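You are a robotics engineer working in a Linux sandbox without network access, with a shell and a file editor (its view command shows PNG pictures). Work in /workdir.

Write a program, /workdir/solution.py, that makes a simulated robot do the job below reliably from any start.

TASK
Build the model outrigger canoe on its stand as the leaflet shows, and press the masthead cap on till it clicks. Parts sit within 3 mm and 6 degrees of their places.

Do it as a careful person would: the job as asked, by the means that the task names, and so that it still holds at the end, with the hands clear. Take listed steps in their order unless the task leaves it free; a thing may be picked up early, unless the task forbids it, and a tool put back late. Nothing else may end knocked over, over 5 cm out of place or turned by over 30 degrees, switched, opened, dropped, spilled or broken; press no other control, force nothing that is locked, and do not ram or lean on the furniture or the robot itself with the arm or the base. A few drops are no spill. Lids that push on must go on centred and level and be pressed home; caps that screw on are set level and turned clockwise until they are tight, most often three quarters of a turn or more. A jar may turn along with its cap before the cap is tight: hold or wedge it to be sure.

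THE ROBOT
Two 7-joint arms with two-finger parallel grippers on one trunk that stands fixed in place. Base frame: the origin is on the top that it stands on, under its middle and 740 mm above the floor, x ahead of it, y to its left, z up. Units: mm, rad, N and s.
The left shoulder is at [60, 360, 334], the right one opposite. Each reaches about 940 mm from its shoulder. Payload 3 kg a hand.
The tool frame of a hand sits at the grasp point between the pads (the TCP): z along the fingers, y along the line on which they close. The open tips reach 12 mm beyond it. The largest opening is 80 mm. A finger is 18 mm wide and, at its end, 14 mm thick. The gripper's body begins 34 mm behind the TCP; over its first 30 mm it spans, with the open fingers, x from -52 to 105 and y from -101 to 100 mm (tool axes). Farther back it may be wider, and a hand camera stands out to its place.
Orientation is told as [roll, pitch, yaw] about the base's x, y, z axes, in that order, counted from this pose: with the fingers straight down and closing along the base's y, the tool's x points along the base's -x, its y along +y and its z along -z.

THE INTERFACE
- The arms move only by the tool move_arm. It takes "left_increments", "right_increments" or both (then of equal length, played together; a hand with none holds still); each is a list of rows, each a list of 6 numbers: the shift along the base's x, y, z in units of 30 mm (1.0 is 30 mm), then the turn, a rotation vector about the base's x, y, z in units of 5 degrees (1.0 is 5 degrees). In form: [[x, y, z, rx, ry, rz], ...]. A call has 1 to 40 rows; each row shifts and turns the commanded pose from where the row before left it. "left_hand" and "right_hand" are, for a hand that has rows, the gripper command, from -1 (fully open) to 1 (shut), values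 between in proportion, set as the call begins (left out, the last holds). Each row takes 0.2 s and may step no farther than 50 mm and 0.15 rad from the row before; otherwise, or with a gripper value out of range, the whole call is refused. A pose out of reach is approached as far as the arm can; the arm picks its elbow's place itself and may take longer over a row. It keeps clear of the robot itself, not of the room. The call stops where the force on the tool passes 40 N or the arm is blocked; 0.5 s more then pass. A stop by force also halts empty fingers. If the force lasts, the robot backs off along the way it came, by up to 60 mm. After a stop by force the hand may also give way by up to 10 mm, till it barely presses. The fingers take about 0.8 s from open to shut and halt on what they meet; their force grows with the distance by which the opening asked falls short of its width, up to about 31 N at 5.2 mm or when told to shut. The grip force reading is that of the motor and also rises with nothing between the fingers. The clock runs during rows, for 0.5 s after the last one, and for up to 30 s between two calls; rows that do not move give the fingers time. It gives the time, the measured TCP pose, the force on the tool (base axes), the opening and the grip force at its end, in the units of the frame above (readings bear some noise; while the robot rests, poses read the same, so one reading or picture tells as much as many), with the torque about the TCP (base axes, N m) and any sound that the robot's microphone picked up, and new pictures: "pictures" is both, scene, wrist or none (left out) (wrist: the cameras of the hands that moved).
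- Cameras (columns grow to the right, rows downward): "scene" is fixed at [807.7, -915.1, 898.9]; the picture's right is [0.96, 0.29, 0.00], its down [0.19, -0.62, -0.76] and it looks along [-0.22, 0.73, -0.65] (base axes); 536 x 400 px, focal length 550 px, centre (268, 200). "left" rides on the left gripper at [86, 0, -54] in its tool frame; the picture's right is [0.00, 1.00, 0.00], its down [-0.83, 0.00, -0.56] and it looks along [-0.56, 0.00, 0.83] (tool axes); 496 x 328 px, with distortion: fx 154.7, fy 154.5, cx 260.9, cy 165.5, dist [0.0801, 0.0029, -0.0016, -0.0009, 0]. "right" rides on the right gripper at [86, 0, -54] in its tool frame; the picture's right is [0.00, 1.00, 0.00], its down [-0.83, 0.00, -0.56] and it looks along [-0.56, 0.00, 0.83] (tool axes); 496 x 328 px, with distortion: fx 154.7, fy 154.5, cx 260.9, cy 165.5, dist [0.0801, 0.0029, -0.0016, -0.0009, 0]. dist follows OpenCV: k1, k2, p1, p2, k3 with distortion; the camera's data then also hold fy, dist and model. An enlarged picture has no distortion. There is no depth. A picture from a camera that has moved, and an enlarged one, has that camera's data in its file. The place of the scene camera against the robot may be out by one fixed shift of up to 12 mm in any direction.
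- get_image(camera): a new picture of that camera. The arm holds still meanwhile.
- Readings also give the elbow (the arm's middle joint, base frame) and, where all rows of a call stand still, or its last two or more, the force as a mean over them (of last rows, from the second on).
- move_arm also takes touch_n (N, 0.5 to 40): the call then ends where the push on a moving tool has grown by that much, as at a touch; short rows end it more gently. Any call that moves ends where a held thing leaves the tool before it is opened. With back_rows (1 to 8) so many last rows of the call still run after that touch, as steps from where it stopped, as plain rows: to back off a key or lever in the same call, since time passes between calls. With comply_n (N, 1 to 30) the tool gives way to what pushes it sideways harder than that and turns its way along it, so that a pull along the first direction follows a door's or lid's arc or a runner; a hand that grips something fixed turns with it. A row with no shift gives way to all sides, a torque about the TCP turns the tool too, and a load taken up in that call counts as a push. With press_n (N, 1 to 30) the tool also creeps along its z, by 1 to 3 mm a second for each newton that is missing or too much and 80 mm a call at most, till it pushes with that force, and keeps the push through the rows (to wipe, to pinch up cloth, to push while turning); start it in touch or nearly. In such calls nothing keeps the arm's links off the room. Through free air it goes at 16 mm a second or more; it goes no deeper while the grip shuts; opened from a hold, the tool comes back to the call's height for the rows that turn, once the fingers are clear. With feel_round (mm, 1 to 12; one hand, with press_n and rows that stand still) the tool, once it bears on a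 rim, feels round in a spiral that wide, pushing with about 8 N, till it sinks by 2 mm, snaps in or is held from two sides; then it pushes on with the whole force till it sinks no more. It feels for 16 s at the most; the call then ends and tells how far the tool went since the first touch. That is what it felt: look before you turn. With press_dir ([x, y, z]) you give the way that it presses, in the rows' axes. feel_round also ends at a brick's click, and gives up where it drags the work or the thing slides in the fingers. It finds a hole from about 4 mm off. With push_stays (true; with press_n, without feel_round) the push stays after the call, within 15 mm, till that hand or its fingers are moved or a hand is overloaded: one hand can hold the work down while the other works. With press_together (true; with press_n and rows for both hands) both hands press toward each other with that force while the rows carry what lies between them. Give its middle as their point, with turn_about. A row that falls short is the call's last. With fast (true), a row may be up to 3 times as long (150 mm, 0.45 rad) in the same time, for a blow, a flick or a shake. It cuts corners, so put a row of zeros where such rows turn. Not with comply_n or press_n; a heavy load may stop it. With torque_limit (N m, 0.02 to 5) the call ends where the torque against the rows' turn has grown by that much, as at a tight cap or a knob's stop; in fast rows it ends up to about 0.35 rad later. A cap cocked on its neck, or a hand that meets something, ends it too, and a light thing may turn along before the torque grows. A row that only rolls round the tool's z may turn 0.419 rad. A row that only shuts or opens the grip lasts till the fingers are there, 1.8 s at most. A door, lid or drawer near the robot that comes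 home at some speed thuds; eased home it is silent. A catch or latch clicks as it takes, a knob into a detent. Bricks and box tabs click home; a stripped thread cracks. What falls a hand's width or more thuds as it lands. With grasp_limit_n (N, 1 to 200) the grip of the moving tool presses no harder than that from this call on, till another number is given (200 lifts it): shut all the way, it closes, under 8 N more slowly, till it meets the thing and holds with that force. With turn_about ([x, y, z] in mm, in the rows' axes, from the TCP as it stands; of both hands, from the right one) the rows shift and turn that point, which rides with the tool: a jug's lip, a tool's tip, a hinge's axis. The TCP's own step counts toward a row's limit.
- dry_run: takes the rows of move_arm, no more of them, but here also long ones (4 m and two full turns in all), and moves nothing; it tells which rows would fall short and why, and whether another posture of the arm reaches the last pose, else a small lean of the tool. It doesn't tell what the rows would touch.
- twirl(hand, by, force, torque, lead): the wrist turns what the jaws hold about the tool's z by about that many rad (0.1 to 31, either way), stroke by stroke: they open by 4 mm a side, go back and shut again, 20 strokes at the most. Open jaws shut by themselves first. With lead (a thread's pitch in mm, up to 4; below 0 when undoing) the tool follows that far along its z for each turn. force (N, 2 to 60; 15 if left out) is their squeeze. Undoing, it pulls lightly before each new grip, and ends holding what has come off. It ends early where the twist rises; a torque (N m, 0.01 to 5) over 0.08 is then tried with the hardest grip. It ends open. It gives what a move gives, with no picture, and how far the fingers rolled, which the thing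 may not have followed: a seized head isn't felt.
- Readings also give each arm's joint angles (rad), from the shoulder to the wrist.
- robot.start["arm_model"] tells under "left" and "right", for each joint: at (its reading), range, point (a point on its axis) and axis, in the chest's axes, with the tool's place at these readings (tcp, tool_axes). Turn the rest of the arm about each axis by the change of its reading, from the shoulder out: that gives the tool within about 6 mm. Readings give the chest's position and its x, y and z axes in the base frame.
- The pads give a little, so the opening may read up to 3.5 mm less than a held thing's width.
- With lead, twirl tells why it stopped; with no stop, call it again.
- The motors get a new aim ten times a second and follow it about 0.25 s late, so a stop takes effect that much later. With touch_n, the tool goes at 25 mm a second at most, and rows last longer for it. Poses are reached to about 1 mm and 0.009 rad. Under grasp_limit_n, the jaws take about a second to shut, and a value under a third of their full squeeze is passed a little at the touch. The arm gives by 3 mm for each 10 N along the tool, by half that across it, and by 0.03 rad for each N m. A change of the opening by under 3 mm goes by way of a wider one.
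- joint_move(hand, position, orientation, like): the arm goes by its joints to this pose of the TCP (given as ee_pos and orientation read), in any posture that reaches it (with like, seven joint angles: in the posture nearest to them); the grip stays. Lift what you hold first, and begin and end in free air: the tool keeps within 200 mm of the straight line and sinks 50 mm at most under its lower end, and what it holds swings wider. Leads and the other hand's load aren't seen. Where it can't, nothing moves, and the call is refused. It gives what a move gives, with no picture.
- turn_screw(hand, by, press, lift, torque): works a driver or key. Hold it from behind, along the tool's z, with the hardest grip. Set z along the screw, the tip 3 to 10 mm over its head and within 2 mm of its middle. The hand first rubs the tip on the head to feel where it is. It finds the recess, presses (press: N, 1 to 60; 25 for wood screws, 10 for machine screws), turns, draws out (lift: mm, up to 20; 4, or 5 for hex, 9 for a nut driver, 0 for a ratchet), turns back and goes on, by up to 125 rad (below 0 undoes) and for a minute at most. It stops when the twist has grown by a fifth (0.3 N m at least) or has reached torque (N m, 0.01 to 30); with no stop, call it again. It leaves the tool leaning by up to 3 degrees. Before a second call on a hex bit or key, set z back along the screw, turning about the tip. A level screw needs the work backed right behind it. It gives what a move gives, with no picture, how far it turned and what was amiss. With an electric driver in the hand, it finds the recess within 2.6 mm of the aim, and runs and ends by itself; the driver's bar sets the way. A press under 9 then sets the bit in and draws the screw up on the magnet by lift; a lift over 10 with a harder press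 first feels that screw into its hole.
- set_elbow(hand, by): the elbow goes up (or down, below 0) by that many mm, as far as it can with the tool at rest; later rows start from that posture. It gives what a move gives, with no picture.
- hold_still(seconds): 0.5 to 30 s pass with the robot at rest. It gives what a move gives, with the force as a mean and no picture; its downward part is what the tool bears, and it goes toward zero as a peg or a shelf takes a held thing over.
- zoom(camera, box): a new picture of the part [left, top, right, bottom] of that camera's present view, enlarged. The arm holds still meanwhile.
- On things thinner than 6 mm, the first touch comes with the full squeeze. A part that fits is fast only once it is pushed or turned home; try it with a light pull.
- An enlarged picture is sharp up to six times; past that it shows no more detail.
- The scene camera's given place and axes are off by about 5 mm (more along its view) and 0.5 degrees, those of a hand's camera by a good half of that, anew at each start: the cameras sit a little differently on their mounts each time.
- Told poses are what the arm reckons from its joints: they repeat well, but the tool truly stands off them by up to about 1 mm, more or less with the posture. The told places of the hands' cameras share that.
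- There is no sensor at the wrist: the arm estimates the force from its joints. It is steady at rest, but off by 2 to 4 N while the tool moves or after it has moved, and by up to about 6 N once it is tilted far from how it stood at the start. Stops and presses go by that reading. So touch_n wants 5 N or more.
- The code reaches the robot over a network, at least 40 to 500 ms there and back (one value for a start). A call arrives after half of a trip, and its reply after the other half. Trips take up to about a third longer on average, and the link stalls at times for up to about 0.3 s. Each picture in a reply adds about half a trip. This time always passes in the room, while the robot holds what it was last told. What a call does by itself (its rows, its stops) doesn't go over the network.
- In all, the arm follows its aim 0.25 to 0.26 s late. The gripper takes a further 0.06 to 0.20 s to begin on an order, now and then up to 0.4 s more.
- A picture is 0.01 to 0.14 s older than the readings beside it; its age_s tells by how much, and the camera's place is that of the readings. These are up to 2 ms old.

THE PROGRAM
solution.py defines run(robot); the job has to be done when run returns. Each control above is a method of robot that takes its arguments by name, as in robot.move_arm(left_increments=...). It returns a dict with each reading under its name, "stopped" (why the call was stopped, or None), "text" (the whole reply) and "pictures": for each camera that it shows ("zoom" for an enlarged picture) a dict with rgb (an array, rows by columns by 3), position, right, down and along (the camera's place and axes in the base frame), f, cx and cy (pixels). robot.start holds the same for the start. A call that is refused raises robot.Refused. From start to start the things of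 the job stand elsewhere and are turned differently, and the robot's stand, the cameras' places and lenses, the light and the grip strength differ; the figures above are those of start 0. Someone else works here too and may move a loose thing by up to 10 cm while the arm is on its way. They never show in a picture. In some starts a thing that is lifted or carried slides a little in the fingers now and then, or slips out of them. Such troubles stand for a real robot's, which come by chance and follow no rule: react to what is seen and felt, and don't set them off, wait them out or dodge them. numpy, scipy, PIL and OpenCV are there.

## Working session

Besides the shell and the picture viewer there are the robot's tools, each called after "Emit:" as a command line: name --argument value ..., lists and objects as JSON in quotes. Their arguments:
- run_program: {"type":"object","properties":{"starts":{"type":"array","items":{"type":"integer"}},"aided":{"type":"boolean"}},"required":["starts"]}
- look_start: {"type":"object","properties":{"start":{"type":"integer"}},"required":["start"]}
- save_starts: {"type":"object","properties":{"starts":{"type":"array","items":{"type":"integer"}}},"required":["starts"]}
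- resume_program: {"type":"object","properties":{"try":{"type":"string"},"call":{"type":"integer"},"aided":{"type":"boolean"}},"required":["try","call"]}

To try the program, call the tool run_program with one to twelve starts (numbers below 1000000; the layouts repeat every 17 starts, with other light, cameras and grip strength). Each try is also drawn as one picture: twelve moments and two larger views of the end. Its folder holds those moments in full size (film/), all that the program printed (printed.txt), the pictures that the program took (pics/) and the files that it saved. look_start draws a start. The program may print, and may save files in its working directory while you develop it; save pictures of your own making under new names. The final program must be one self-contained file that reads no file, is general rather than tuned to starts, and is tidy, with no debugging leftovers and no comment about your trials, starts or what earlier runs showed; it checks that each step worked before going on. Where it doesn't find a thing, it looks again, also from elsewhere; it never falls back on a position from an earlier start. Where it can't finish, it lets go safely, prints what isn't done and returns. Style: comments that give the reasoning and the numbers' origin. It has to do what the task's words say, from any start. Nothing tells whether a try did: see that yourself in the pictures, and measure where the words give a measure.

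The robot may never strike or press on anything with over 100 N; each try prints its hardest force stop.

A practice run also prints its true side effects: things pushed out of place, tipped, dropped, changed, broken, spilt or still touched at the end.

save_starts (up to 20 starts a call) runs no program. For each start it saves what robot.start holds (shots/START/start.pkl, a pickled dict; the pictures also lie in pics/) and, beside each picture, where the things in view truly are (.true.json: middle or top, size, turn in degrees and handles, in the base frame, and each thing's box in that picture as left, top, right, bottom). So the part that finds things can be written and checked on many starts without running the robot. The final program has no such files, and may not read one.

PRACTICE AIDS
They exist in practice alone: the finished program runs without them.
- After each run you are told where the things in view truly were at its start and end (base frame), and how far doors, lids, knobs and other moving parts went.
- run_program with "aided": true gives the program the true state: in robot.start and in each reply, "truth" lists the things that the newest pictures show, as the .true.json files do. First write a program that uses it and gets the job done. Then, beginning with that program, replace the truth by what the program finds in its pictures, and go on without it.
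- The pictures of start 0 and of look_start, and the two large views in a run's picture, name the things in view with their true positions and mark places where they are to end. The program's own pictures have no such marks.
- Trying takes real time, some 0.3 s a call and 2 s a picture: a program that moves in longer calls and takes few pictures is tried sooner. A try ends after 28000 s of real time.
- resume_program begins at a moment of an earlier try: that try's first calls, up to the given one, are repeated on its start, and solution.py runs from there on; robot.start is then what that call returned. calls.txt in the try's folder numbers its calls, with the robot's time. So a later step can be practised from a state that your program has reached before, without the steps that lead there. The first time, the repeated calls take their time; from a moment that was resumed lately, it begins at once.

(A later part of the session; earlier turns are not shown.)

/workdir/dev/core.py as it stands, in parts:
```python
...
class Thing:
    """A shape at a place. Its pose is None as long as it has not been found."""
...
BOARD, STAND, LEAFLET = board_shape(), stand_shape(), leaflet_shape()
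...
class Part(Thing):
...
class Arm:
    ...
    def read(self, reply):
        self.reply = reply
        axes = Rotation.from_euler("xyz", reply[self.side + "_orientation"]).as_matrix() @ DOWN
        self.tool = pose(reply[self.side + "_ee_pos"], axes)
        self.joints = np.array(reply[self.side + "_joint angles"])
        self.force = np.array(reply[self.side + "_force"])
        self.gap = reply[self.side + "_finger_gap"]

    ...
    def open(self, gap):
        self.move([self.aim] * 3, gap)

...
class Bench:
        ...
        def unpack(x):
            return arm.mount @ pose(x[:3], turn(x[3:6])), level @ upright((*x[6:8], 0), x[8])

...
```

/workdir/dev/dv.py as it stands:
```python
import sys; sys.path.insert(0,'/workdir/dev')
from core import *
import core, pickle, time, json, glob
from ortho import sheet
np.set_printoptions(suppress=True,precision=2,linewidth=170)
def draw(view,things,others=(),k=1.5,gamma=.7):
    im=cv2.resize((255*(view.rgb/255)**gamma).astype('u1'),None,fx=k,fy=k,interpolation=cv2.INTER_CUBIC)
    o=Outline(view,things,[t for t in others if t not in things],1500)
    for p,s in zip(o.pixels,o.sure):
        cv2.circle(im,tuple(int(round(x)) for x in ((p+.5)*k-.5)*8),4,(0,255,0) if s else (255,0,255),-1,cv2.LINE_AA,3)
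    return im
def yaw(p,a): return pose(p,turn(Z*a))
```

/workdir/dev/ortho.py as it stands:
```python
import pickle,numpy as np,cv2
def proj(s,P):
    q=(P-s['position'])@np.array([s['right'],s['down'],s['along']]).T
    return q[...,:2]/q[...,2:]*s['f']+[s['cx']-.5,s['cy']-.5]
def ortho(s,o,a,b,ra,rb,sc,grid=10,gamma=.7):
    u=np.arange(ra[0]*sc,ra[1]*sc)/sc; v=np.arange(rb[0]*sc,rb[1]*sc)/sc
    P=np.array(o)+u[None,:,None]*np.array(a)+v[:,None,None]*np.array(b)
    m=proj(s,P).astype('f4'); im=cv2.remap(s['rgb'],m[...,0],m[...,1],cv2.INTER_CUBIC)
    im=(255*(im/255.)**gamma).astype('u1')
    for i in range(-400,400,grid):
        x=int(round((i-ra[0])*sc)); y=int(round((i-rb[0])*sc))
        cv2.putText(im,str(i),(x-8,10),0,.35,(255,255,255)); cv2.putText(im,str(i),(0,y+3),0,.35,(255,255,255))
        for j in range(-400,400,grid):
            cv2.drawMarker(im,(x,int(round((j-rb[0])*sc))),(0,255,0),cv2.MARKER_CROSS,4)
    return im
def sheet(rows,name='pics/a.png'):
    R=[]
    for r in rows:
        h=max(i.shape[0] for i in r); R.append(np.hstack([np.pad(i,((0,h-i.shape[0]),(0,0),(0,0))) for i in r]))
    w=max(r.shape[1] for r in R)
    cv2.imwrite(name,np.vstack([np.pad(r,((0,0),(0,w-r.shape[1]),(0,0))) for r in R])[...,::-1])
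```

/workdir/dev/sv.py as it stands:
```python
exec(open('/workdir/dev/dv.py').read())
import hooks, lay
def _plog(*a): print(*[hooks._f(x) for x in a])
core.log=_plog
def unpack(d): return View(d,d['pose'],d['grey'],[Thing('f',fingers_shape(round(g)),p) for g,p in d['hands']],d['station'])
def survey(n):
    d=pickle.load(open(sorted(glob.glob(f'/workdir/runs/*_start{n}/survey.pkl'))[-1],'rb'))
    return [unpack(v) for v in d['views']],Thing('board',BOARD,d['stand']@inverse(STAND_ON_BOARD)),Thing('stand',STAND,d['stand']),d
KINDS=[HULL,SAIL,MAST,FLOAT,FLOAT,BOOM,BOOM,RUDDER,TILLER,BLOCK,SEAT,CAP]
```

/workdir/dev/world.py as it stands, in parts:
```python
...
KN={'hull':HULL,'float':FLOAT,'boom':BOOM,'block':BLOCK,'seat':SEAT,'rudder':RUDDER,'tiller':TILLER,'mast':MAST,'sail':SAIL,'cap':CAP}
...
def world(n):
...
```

```bash
cd /workdir; grep -v -E "guess|#" $(ls -d runs/*_start10 | tail -1)/log.txt | cut -c1-190
```

```text
mount (2.18 1.84 -0.70 -0.46 0.09 -0.01 -3.81 1.63 0.14) (610.1 -40.0 24.0) 4
mount (1.89 -1.91 -2.02 -0.09 -0.10 -0.16 -2.12 -1.20 -0.06) (609.5 -39.4 24.0) 4
leaflet (251.2 -72.1 132.5) (-0.00 0.00 6.09) 0.76
leads mast block [[0.58 (421.4 -391.2 36.0)] [0.27 (446.9 -610.3 24.0)] [0.44 (416.5 -409.4 24.0)] [0.52 (434.4 -395.3 16.0)]]
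leads seat [[0.48 (637.4 -242.0 29.0)] [0.01 (600.6 -66.7 40.0)] [0.00 (682.9 -19.2 28.5)] [0.00 (677.1 -59.6 28.5)]]
leads cap [[0.41 (698.5 337.7 8.23)] [0.00 (175.8 -661.7 9.00)] [0.00 (175.8 -637.7 9.00)] [0.00 (175.8 -613.7 9.00)]]
===== hull 77.30 79.00
inspect hull 0.87 (434.2 -96.5 42.1) (0.02 0.00 1.00) (0.71 0.77 90.1)
plan right hull cost 0.08 grip (11.2 0.00 38.5) 46.00 62.00 62.00 [90.11 (0.94 0.04 0.00)] [90.06 (0.00 0.00 0.00)] high 82.62 tries 1 1
ready 0.97 212 (0.00 0.00 0.00 0.00 0.00 0.00)
gripped 45.40 46.00 (0.05 -0.46 0.14 -0.37 0.20 -0.36) (-0.10 -0.30 -1.50) None
in hand hull 1 0.96 178 (0.00 0.21 -0.39 0.24 -0.29 0.37) (0.32 0.21 0.49 0.52 0.36 0.16)
in hand hull 1 0.94 177 (0.02 -0.01 -0.14 0.15 -0.11 0.01) (0.33 0.21 0.48 0.51 0.36 0.16)
bearers 0.85 237 (-0.21 -0.02 0.06 -0.02 0.00 -0.18) (0.28 0.24 0.17 0.10 0.10 0.15)
mouth (0.11 -0.13 -0.31 0.11 -0.23 -0.15) (-1.59 0.63 -0.23) (0.60 0.20 -0.80)
down 0.11 (0.31 -0.33 -0.11 0.00 -0.46 -0.26) (-1.10 -0.40 4.50) None None
placed hull 0.95 (-0.48 -0.92 -0.51 0.19 -0.22 0.16) [1.04 0.33]
===== float 77.30 135.60
inspect float 0.90 (619.6 240.1 35.8) (-0.01 0.05 1.00) (1.00 -4.44 -179.7)
plan left float cost 2.04 grip (60.0 -0.39 35.0) 10.00 26.00 26.00 [-89.73 (0.63 4.67 0.00)] [-0.12 (-0.02 7.50 -0.00)] high 131.61 tries 1 717
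ready 0.83 244 (0.00 0.00 0.00 0.00 0.00 0.00)
gripped 9.20 10.00 (0.44 0.12 -0.81 0.05 -0.16 -0.12) (0.20 -0.90 3.70) None
in hand float 1 0.77 192 (0.13 -0.23 -0.80 0.66 -1.04 0.44) (0.55 0.25 0.52 0.27 0.83 0.27)
in hand float 1 0.70 278 (-0.06 -0.18 0.92 -0.38 2.33 -0.20) (0.52 0.22 0.48 0.22 0.69 0.24)
in hand float 1 0.69 281 (-0.05 -0.13 0.17 0.04 0.25 -0.01) (0.49 0.22 0.44 0.21 0.70 0.23)
bearers 0.50 169 (-0.41 -0.96 -0.01 0.00 -0.00 0.03) (0.21 0.22 0.18 0.09 0.10 0.34)
mouth (-0.04 -0.27 0.46 0.05 0.10 -0.04) (0.02 0.39 -0.82) (-0.20 -1.40 -0.10)
down 0.04 (-0.99 0.04 -0.14 0.32 -0.70 0.13) (2.00 -1.40 5.30) None None
placed float 0.84 (0.10 -0.58 -1.28 -0.08 -0.43 0.01) [1.45 0.44]
===== float 204.30 145.70
inspect float 0.86 (620.0 185.2 36.8) (-0.01 0.02 1.00) (0.97 -2.04 -179.9)
plan left float cost 1.94 grip (60.0 0.00 33.5) 10.00 26.00 26.00 [-89.92 (0.62 -1.30 0.00)] [-0.09 (-0.02 -0.00 0.00)] high 129.75 tries 1 115
ready 0.74 285 (0.00 0.00 0.00 0.00 0.00 0.00)
gripped 9.20 10.00 (-0.60 0.03 -1.06 -0.07 0.23 -0.31) (0.00 -1.70 4.20) None
in hand float 1 0.61 278 (0.09 -0.24 -0.38 -0.24 0.13 0.42) (0.55 0.22 0.49 0.23 0.73 0.26)
in hand float 4 0.66 277 (-1.95 -0.30 0.35 0.09 0.75 1.42) (0.74 0.22 0.66 0.31 0.85 0.36)
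in hand float 1 0.68 266 (0.01 -0.18 0.20 0.14 -0.61 -0.14) (0.50 0.21 0.49 0.23 0.77 0.24)
in hand float 1 0.70 275 (-0.03 -0.08 0.21 0.08 -0.46 -0.04) (0.50 0.21 0.47 0.22 0.77 0.24)
bearers 0.76 235 (1.07 -0.07 -0.06 0.02 0.03 0.03) (0.17 0.26 0.18 0.09 0.10 0.19)
mouth (-0.60 -0.20 -0.23 0.01 0.11 0.27) (0.58 -0.32 -1.47) (-0.40 -0.90 -0.70)
down -1.58 (-1.41 -0.33 1.56 0.30 -0.06 0.10) (2.20 -3.00 3.00) None None
placed float 0.88 (-0.22 1.05 -2.34 -0.37 0.19 0.50) [2.52 0.65]
===== boom 257.80 145.70
inspect boom 0.98 (624.8 -344.4 23.5) (-0.00 0.01 1.00) (0.21 -0.71 -180.0)
plan right boom cost 0.41 grip (0.00 0.00 14.0) 14.00 30.00 30.00 [0.04 (-0.45 -0.14 0.00)] [-0.06 (-0.02 -0.02 0.00)] high 107.09 tries 1 2
ready 0.97 172 (0.00 0.00 0.00 0.00 0.00 0.00)
gripped 13.40 14.00 (0.02 0.17 0.26 -0.06 -0.01 -0.05) (0.60 0.20 0.30) None
in hand boom 1 0.96 160 (0.23 0.21 -0.38 -0.03 0.18 0.07) (0.15 0.21 0.46 0.70 0.41 0.16)
in hand boom 1 0.96 157 (0.05 0.08 -0.15 -0.01 0.09 -0.04) (0.18 0.21 0.47 0.70 0.41 0.16)
bearers 0.78 351 (-0.45 0.04 0.06 -0.03 0.03 0.18) (0.22 0.47 0.18 0.09 0.10 0.14)
mouth (0.09 -0.70 0.80 -0.04 0.26 -0.36) (-0.55 -0.39 0.09) (1.00 -0.10 -1.10)
down 0.30 (-0.32 0.09 -0.30 -0.04 0.15 -0.36) (0.80 2.40 7.50) None None
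placed boom 0.97 (0.23 0.82 0.28 -0.91 0.05 0.31) [0.83 0.96]
===== boom 268.40 321.80
inspect boom 0.98 (624.6 -294.5 23.6) (-0.00 0.01 1.00) (-0.49 -0.14 0.05)
plan right boom cost 0.81 grip (33.8 0.00 8.00) 14.00 30.00 30.00 [0.05 (-0.49 -0.14 -0.00)] [0.13 (-0.06 0.00 -0.00)] high 101.23 tries 1 16
ready 0.97 154 (0.00 0.00 0.00 0.00 0.00 0.00)
gripped 13.20 14.00 (0.30 -0.01 0.53 -0.15 -0.04 0.06) (1.20 -0.70 0.40) None
in hand boom 1 0.96 135 (0.10 0.21 -0.09 0.04 0.15 -0.08) (0.69 0.22 0.46 0.70 0.39 0.16)
in hand boom 1 0.97 147 (0.13 0.07 -0.05 0.01 0.10 -0.00) (0.68 0.21 0.47 0.70 0.39 0.16)
bearers 0.88 273 (-0.38 -0.35 0.08 0.01 0.05 0.06) (0.16 0.38 0.17 0.09 0.10 0.13)
mouth (-0.09 0.03 -0.03 0.12 0.07 -0.07) (-0.67 -0.51 0.13) (0.00 -0.40 -0.30)
down -0.07 (-0.49 0.63 0.08 0.12 0.24 -0.19) (-1.80 -0.70 6.00) None None
placed boom 0.97 (0.21 1.18 0.38 -1.22 -0.02 0.14) [1.17 1.23]
===== seat 268.40 372.40
inspect seat 0.97 (636.7 -243.4 15.9) (-0.00 -0.00 1.00) (0.12 -0.06 38.7)
plan right seat cost 2.40 grip (-9.15 0.00 16.8) 34.00 50.00 50.00 [38.70 (0.10 -22.6 0.00)] [90.11 (0.09 -22.5 -0.00)] high 106.14 tries 1 240
ready 0.08 182 (0.00 0.00 0.00 0.00 0.00 0.00)
TROUBLE the seat is no longer where it was
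===== seat 268.40 390.50
inspect seat 0.03 (636.2 -244.7 16.0) (0.01 0.01 1.00) (-0.33 0.54 40.2)
leads seat [[0.49 (544.0 -220.2 29.0)] [0.00 (176.4 -662.5 4.50)] [0.00 (176.4 -626.5 4.50)] [0.00 (176.4 -590.5 4.50)]]
inspect seat 0.98 (541.9 -221.8 16.0) (0.00 -0.00 1.00) (-0.15 0.08 -159.4)
plan right seat cost 0.37 grip (0.00 0.00 -5.50) 34.00 50.00 50.00 [20.64 (0.07 0.10 0.00)] [90.13 (0.08 0.05 0.00)] high 103.89 tries 1 8
ready 0.95 294 (0.00 0.00 0.00 0.00 0.00 0.00)
gripped 33.50 34.00 (-0.02 -0.18 -0.00 0.01 0.21 0.02) (1.00 -0.10 -0.60) None
in hand seat 1 0.87 233 (-0.21 0.26 -0.36 0.04 0.17 -0.00) (0.23 0.07 0.19 0.34 0.23 0.37)
in hand seat 1 0.82 235 (-0.04 0.02 0.09 0.05 0.01 -0.07) (0.22 0.07 0.18 0.37 0.23 0.40)
bearers 0.57 102 (0.56 -0.06 -0.01 0.01 -0.00 0.05) (0.14 0.35 0.19 0.10 0.10 0.17)
mouth (0.48 0.20 -0.65 -0.11 0.05 0.10) (-2.41 -1.07 0.35) (0.70 1.10 -0.90)
down -0.25 (-0.12 -0.61 0.25 0.00 0.11 0.10) (0.00 0.70 4.70) None None
placed seat 0.96 (0.07 0.66 0.08 -0.18 0.48 -0.23) [0.65 0.56]
===== mast block 268.40 461.70
inspect mast block 0.95 (427.2 -394.6 20.3) (-0.01 -0.01 1.00) (0.47 -0.06 -75.6)
plan right mast block cost 0.28 grip (0.00 0.00 15.5) 32.00 48.00 48.00 [104.45 (-0.38 -0.22 0.00)] [90.18 (0.08 0.04 -0.00)] high 110.18 tries 1 9
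ready 0.89 313 (0.00 0.00 0.00 0.00 0.00 0.00)
gripped 31.70 32.00 (-0.19 -0.28 0.08 0.17 0.14 0.38) (0.10 0.30 0.80) None
in hand mast block 1 0.91 233 (-0.25 0.17 -0.31 0.09 -0.04 -0.09) (0.24 0.09 0.18 0.39 0.23 0.29)
in hand mast block 1 0.90 204 (0.04 0.07 -0.05 -0.07 0.10 -0.06) (0.26 0.09 0.18 0.39 0.21 0.29)
bearers 0.95 99 (-0.18 0.15 0.07 -0.00 -0.00 0.21) (0.14 0.40 0.18 0.10 0.10 0.28)
mouth (0.72 0.24 0.87 0.11 -0.01 0.05) (-1.60 0.77 1.41) (1.70 -1.20 -1.30)
down -0.37 (0.03 -0.17 0.37 0.22 -0.24 0.05) (-1.30 0.20 6.30) None None
placed mast block 0.97 (-0.24 -0.45 -0.55 -0.59 -0.27 -0.01) [0.80 0.65]
===== rudder 268.40 516.00
inspect rudder 0.93 (425.0 -314.6 50.5) (-0.01 -0.00 1.00) (-0.56 -0.69 89.1)
plan right rudder cost 0.19 grip (-10.0 0.00 14.5) 12.00 28.00 28.00 [89.10 (-0.80 -0.09 -0.00)] [90.39 (0.08 0.04 -0.00)] high 127.96 tries 1 1
ready 0.92 162 (0.00 0.00 0.00 0.00 0.00 0.00)
gripped 11.20 12.00 (-0.04 -0.79 -0.10 -0.33 0.20 -0.21) (0.10 0.80 0.70) None
in hand rudder 1 0.85 108 (-0.01 0.25 0.10 0.13 -0.66 -0.04) (0.72 0.12 0.53 0.42 1.22 0.57)
in hand rudder 1 0.84 102 (0.21 -0.00 -0.13 0.07 -0.33 -0.05) (0.70 0.12 0.49 0.42 1.10 0.58)
in hand rudder 1 0.85 96 (0.10 0.05 -0.10 0.00 -0.17 0.02) (0.71 0.13 0.49 0.42 1.15 0.57)
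bearers 0.91 106 (-0.13 -0.61 0.01 0.00 0.00 0.03) (0.06 0.21 0.19 0.10 0.10 0.23)
mouth (0.04 0.23 -0.29 0.12 0.22 -0.35) (-2.21 -0.19 0.52) (0.60 0.10 0.60)
down -0.01 (-0.76 0.03 -0.01 0.13 0.04 -0.47) (-1.90 0.40 6.90) None None
placed rudder 0.81 (-0.68 -0.95 -1.06 0.05 -0.57 0.62) [1.37 0.84]
===== tiller 268.40 572.00
inspect tiller 0.95 (684.5 -198.9 24.6) (-0.00 -0.00 1.00) (0.12 -0.14 90.1)
plan right tiller cost 2.00 grip (-4.15 0.00 16.8) 13.00 29.00 29.00 [90.07 (-0.02 -22.7 0.00)] [90.40 (0.09 -22.5 0.00)] high 135.24 tries 1 1002
ready 0.84 147 (0.00 0.00 0.00 0.00 0.00 0.00)
gripped 12.50 13.00 (-0.17 0.06 -0.11 0.36 0.14 -0.18) (1.30 -0.10 0.60) None
in hand tiller 1 0.87 86 (-0.27 0.21 -0.42 -0.31 4.52 0.28) (0.56 0.17 0.45 0.61 0.48 0.60)
in hand tiller 1 0.80 62 (0.08 0.12 -0.10 -0.15 0.34 0.18) (0.69 0.19 0.50 0.64 0.53 0.62)
bearers 0.86 70 (0.77 -1.30 -0.10 -0.00 -0.00 0.03) (0.07 0.47 0.18 0.10 0.10 0.39)
mouth (0.12 0.21 0.09 -0.03 -0.04 0.11) (-2.58 -1.00 0.39) (0.90 1.10 0.80)
down -0.13 (0.48 -0.19 -0.10 0.03 0.07 0.11) (-0.10 0.40 6.30) None None
placed tiller 0.82 (1.11 -0.07 -0.60 -0.39 1.75 0.53) [0.97 1.87]
===== mast 268.40 628.20
inspect mast 0.97 (624.8 292.0 92.5) (-0.00 -0.00 1.00) (0.04 -0.11 10.6)
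plan left mast cost 0.11 grip (0.00 0.00 132.0) 9.20 25.20 25.20 [-49.44 (0.11 -0.03 0.00)] [-89.61 (-0.08 -0.04 -0.00)] high 230.34 tries 1 1
ready 0.96 131 (0.00 0.00 0.00 0.00 0.00 0.00)
gripped 7.80 9.20 (-0.53 0.06 -0.71 -0.03 0.04 -0.23) (-0.40 -1.80 0.70) None
in hand mast 1 0.96 157 (0.23 -0.25 -0.14 0.09 -0.02 0.01) (0.84 0.11 0.77 0.08 0.39 0.70)
in hand mast 1 0.95 184 (0.30 -0.05 -0.28 -0.07 -0.13 0.02) (0.82 0.10 0.70 0.07 0.35 0.70)
bearers 0.88 210 (0.63 -0.39 -0.06 0.00 0.00 0.08) (0.07 0.15 0.19 0.10 0.10 0.24)
mouth (0.12 0.29 -0.16 0.35 0.14 0.31) (0.71 -1.24 -0.12) (-0.10 -0.80 -0.70)
down -0.34 (-0.98 0.39 0.34 0.35 0.14 0.31) (-1.80 0.20 4.20) None None
placed mast 0.94 (-0.01 -0.15 0.00 0.44 -0.34 -0.00) [0.15 0.56]
===== sail 688.60 637.30
inspect sail 0.94 (436.4 202.6 115.0) (-0.04 -0.08 1.00) (1.89 -5.35 89.1)
plan left sail cost 1.26 grip (0.00 -5.78 10.9) 17.50 33.50 33.50 [-0.22 (4.67 12.8 0.00)] [-0.11 (-0.39 14.6 -0.00)] high 326.60 tries 1 1
ready 0.95 361 (0.00 0.00 0.00 0.00 0.00 0.00)
gripped 17.40 17.50 (-0.43 0.30 0.45 0.06 -0.08 -0.27) (-1.30 -0.30 0.50) None
in hand sail 1 0.91 555 (0.83 -0.08 -0.66 -0.34 -0.11 0.16) (0.25 0.13 0.20 0.20 0.20 0.19)
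in hand sail 1 0.95 547 (0.21 -0.03 -0.22 -0.42 0.05 -0.20) (0.34 0.12 0.31 0.20 0.23 0.20)
in hand sail 1 0.95 569 (-0.18 0.03 0.21 -0.05 0.03 0.05) (0.25 0.13 0.20 0.19 0.20 0.18)
bearers 0.00 0 (0.00 0.00 0.00 0.00 0.00 0.00) (0.10 0.10 0.20 0.60 0.60 1.00)
mouth (-0.39 -0.36 -0.12 -0.42 0.20 0.08) (-0.02 -0.43 -0.29) (-0.90 -0.10 -0.80)
down 26.73 (6.05 -1.30 -26.0 -0.16 0.08 -0.03) (-1.20 -1.00 2.50) stopped in row 8 (left hand): the force on the tool changed by as much as was asked; the commanded pose now lies on the row'
in hand sail 1 0.97 549 (0.42 0.02 -0.44 -0.27 0.04 -0.19) (0.32 0.12 0.29 0.20 0.22 0.19)
bearers 0.00 0 (0.00 0.00 0.00 0.00 0.00 0.00) (0.10 0.10 0.20 0.60 0.60 1.00)
mouth (-0.23 0.38 0.80 -0.20 -0.05 0.17) (0.65 -0.97 0.52) (-1.00 -0.90 -1.70)
down 27.56 (6.61 -0.95 -26.7 0.02 -0.22 0.23) (-0.70 0.60 0.20) stopped in row 7 (left hand): the force on the tool changed by as much as was asked; the commanded pose now lies on the row's 
in hand sail 1 0.96 569 (-0.33 0.01 0.39 -0.13 0.08 0.14) (0.25 0.13 0.20 0.20 0.20 0.18)
bearers 0.00 0 (0.00 0.00 0.00 0.00 0.00 0.00) (0.10 0.10 0.20 0.60 0.60 1.00)
mouth (0.08 -0.15 0.33 0.01 -0.09 -0.08) (-0.08 0.32 1.40) (-0.90 0.10 -0.30)
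down 27.00 (7.00 -0.79 -26.1 0.01 -0.09 -0.08) (-1.10 -0.80 1.30) stopped in row 7 (left hand): the force on the tool changed by as much as was asked; the commanded pose now lies on the row'
TROUBLE the sail does not go into its place
```

```bash
cd /workdir && cat > dev/dd.py <<'E'
exec(open('/workdir/dev/world.py').read())
BY={k.name:k for k in KN.values()}; SHP={'board':BOARD,'stand':STAND,'leaflet':LEAFLET}
def rundir(r): return sorted(glob.glob(f'/workdir/runs/*{r}'))[-1]
def load(r,i):
    d=pickle.load(open(f'{rundir(r)}/d{i:03d}.pkl','rb')); T=[]
    for n,p in d['things']:
        t=Part(BY[n]) if n in BY else Thing(n,SHP[n]); t.pose=p; T.append(t)
    return T[d['which']],T,[unpack(v) for v in d['views']],d['tag']
def index(r):
    o=[]
    for f in sorted(glob.glob(rundir(r)+'/d*.pkl')):
        d=pickle.load(open(f,'rb')); o.append((int(f[-7:-4]),d['tag'],d['things'][d['which']][0]))
    return o
def show(r,ids,k=1.0,cols=3,all=False):
    ims=[]
    for i in ids:
        t,T,V,tag=load(r,i)
        for v in V:
            im=draw(v,T if all else [t],T,k); cv2.putText(im,f'{i} {tag} {t.name}',(3,12),0,.45,(255,255,255)); ims.append(im)
    sheet([ims[i:i+cols] for i in range(0,len(ims),cols)],'/workdir/pics/a.png')
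if sys.argv[0].endswith('dd.py'):
    r=sys.argv[1]
    if len(sys.argv)==2: print(' '.join(f'{i}:{t}:{n}' for i,t,n in index(r)))
    else: show(r,[int(x) for x in sys.argv[2:] if x!='all'],all='all' in sys.argv)
E
python3 dev/dd.py _start10; python3 dev/dd.py _start10 7 8 10 11 12 58 59 61 62 64
```

```text
1:inspect:hull 2:ready:hull 3:hand:hull 4:hand:hull 5:mate:stand 6:placed:hull 7:inspect:float 8:ready:float 9:hand:float 10:hand:float 11:hand:float 12:mate:stand 13:placed:float 14:inspect:float 15:ready:float 16:hand:float 17:hand:float 18:hand:float 19:mate:stand 20:placed:float 21:inspect:boom 22:ready:boom 23:hand:boom 24:hand:boom 25:mate:hull 26:placed:boom 27:inspect:boom 28:ready:boom 29:hand:boom 30:hand:boom 31:mate:hull 32:placed:boom 33:inspect:seat 34:ready:seat 35:inspect:seat 36:inspect:seat 37:ready:seat 38:hand:seat 39:hand:seat 40:mate:hull 41:placed:seat 42:inspect:mast block 43:ready:mast block 44:hand:mast block 45:hand:mast block 46:mate:hull 47:placed:mast block 48:inspect:rudder 49:ready:rudder 50:hand:rudder 51:hand:rudder 52:hand:rudder 53:mate:hull 54:placed:rudder 55:inspect:tiller 56:ready:tiller 57:hand:tiller 58:hand:tiller 59:mate:rudder 60:placed:tiller 61:inspect:mast 62:ready:mast 63:hand:mast 64:hand:mast 65:mate:mast block 66:placed:mast 67:inspect:sail 68:ready:sail 69:hand:sail 70:hand:sail 71:hand:sail 72:mate:mast 73:hand:sail 74:mate:mast 75:hand:sail 76:mate:mast
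```

View /workdir/pics/a.png

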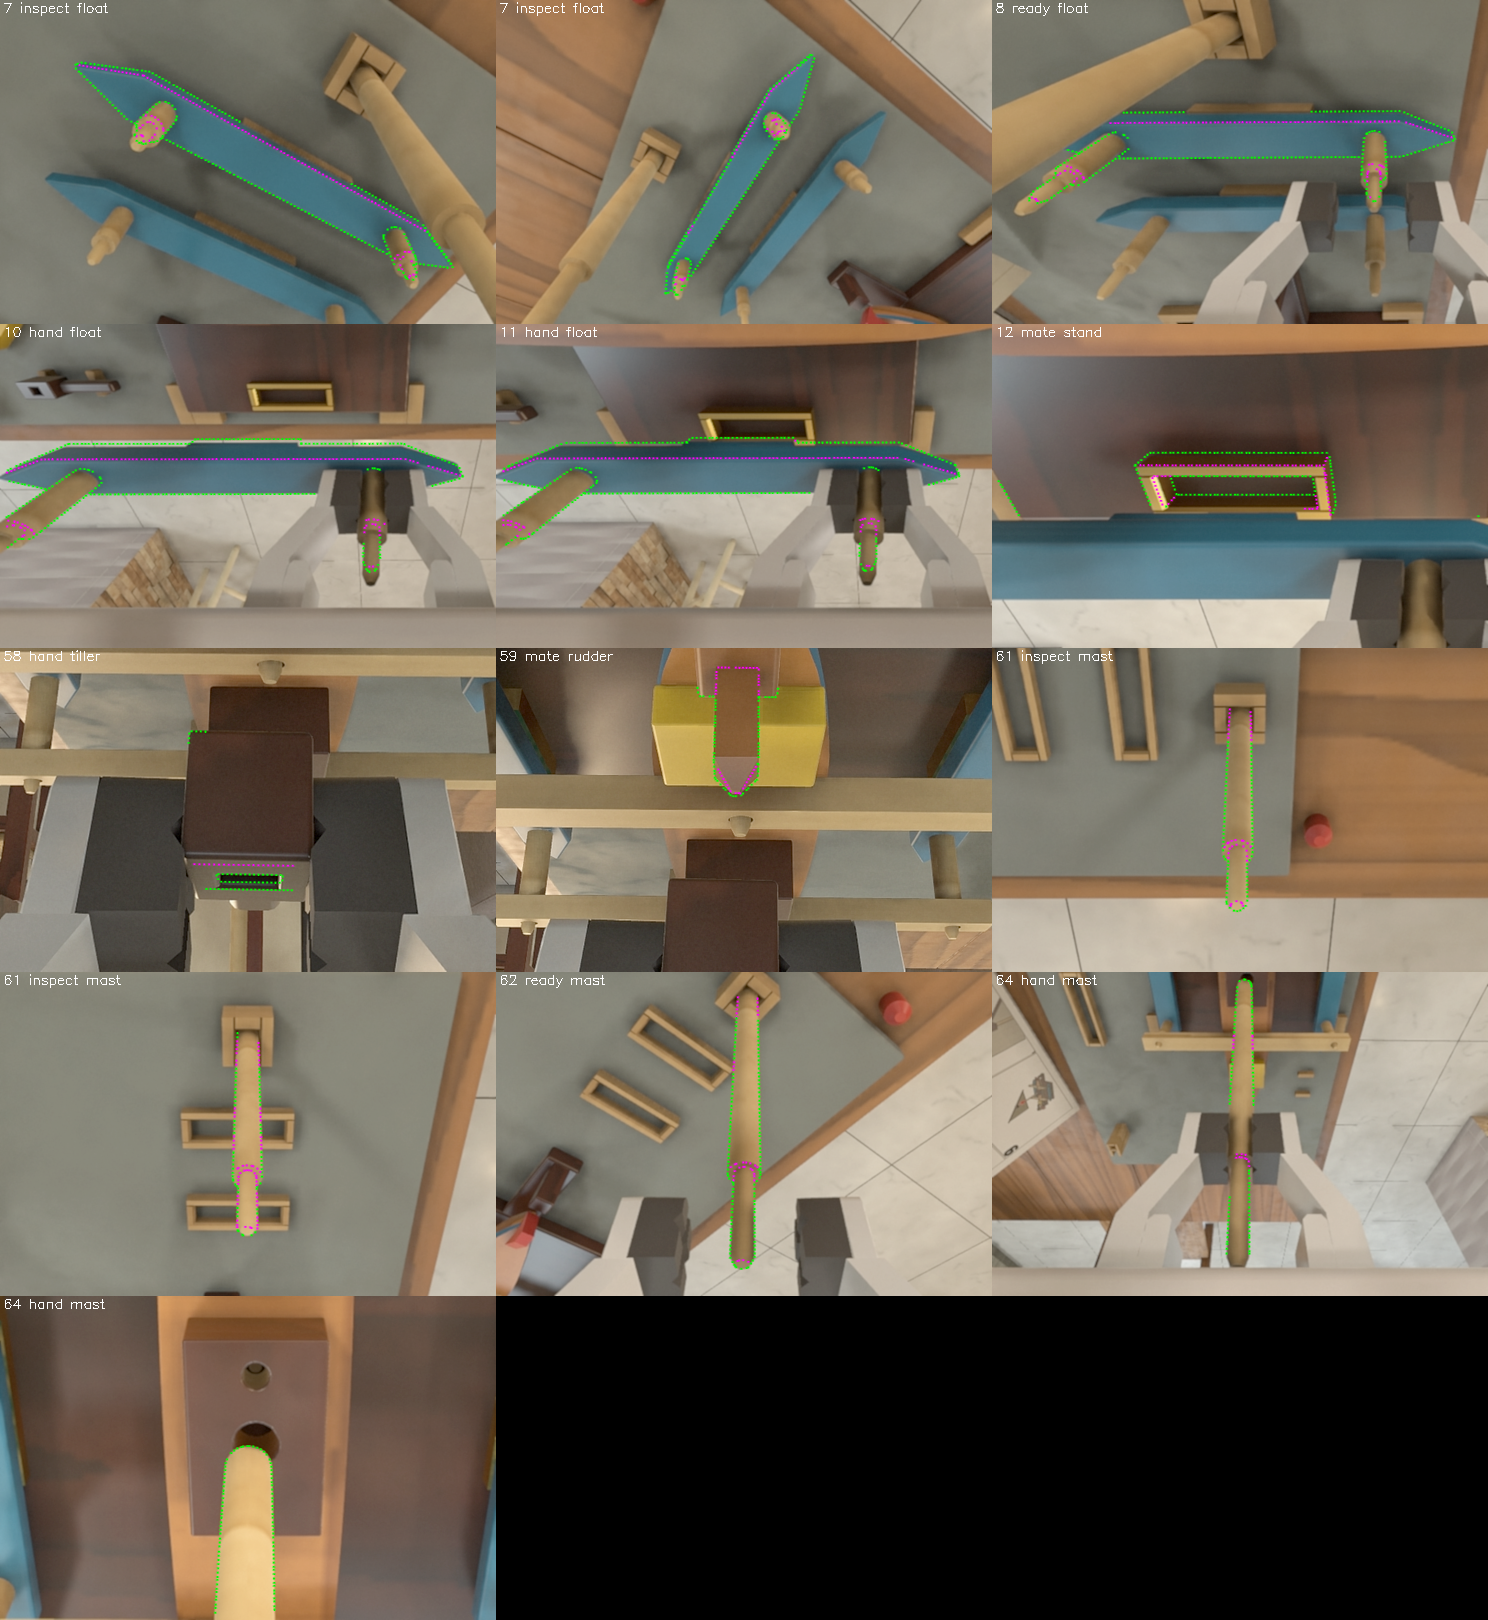

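```bash
cd /workdir && python3 dev/dd.py _start10 68 71 72 40 53
```

```text
(no output)
```

View /workdir/pics/a.png

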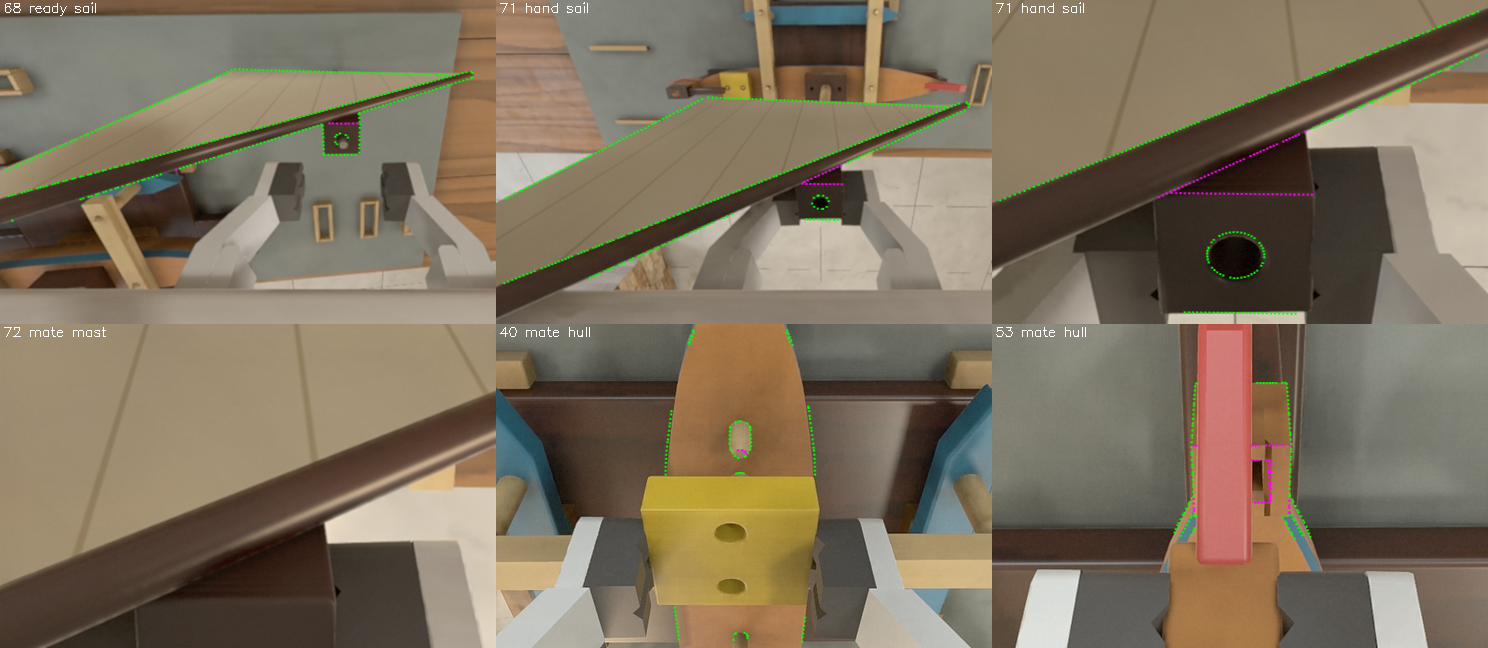

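```bash
cd /workdir && python3 - <<'E'
exec(open('dev/dv.py').read())
for r in ('007','008','009'):
    S=pickle.load(open(f'runs/{r}_start5/shots.pkl','rb')); print(r,[(i,s['tag']) for i,s in enumerate(S) if 'fl' in s['tag'] or 'hull' in s['tag']])
exec(open('dev/dd.py').read())
ims=[]
for i,j in ((14,0),(15,0),(20,0),(19,0),(13,0),(16,0)):
    t,T,V,_=load('_start10',i); ims.append((255*(V[j].rgb/255)**.6).astype('u1'))
S=pickle.load(open('runs/010_start2/shots.pkl','rb')); ims+=[(255*(S[i]['rgb']/255)**.6).astype('u1') for i in (9,10,13)]
sheet([ims[:3],ims[3:6],ims[6:]])
E
```

```text
007 [(18, 'float2.5'), (19, 'float5'), (29, 'hull-190_1.3'), (30, 'hull-190_5'), (31, 'hull-120_1.3'), (32, 'hull-120_5'), (33, 'hull-57_1.3'), (34, 'hull-57_5'), (35, 'hull10_1.3'), (36, 'hull10_5'), (37, 'hull80_1.3'), (38, 'hull80_5')]
008 [(23, 'hull_own'), (24, 'hull_ownz'), (25, 'hull_y_1.6_0'), (26, 'hull_y_5_0'), (27, 'hull_y_5_-120'), (28, 'hull_y_5_120'), (29, 'hull_mx_1.6_0'), (30, 'hull_mx_5_0'), (31, 'hull_z_1.6_0'), (32, 'hull_z_5_0')]
009 [(22, 'float_own'), (23, 'float_ownz'), (24, 'float_y_2.2_30'), (25, 'float_y_5_30'), (26, 'float_y_5_-40'), (27, 'float_y_5_0'), (28, 'float_mx_5_0'), (29, 'float_z_5_0')]
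```

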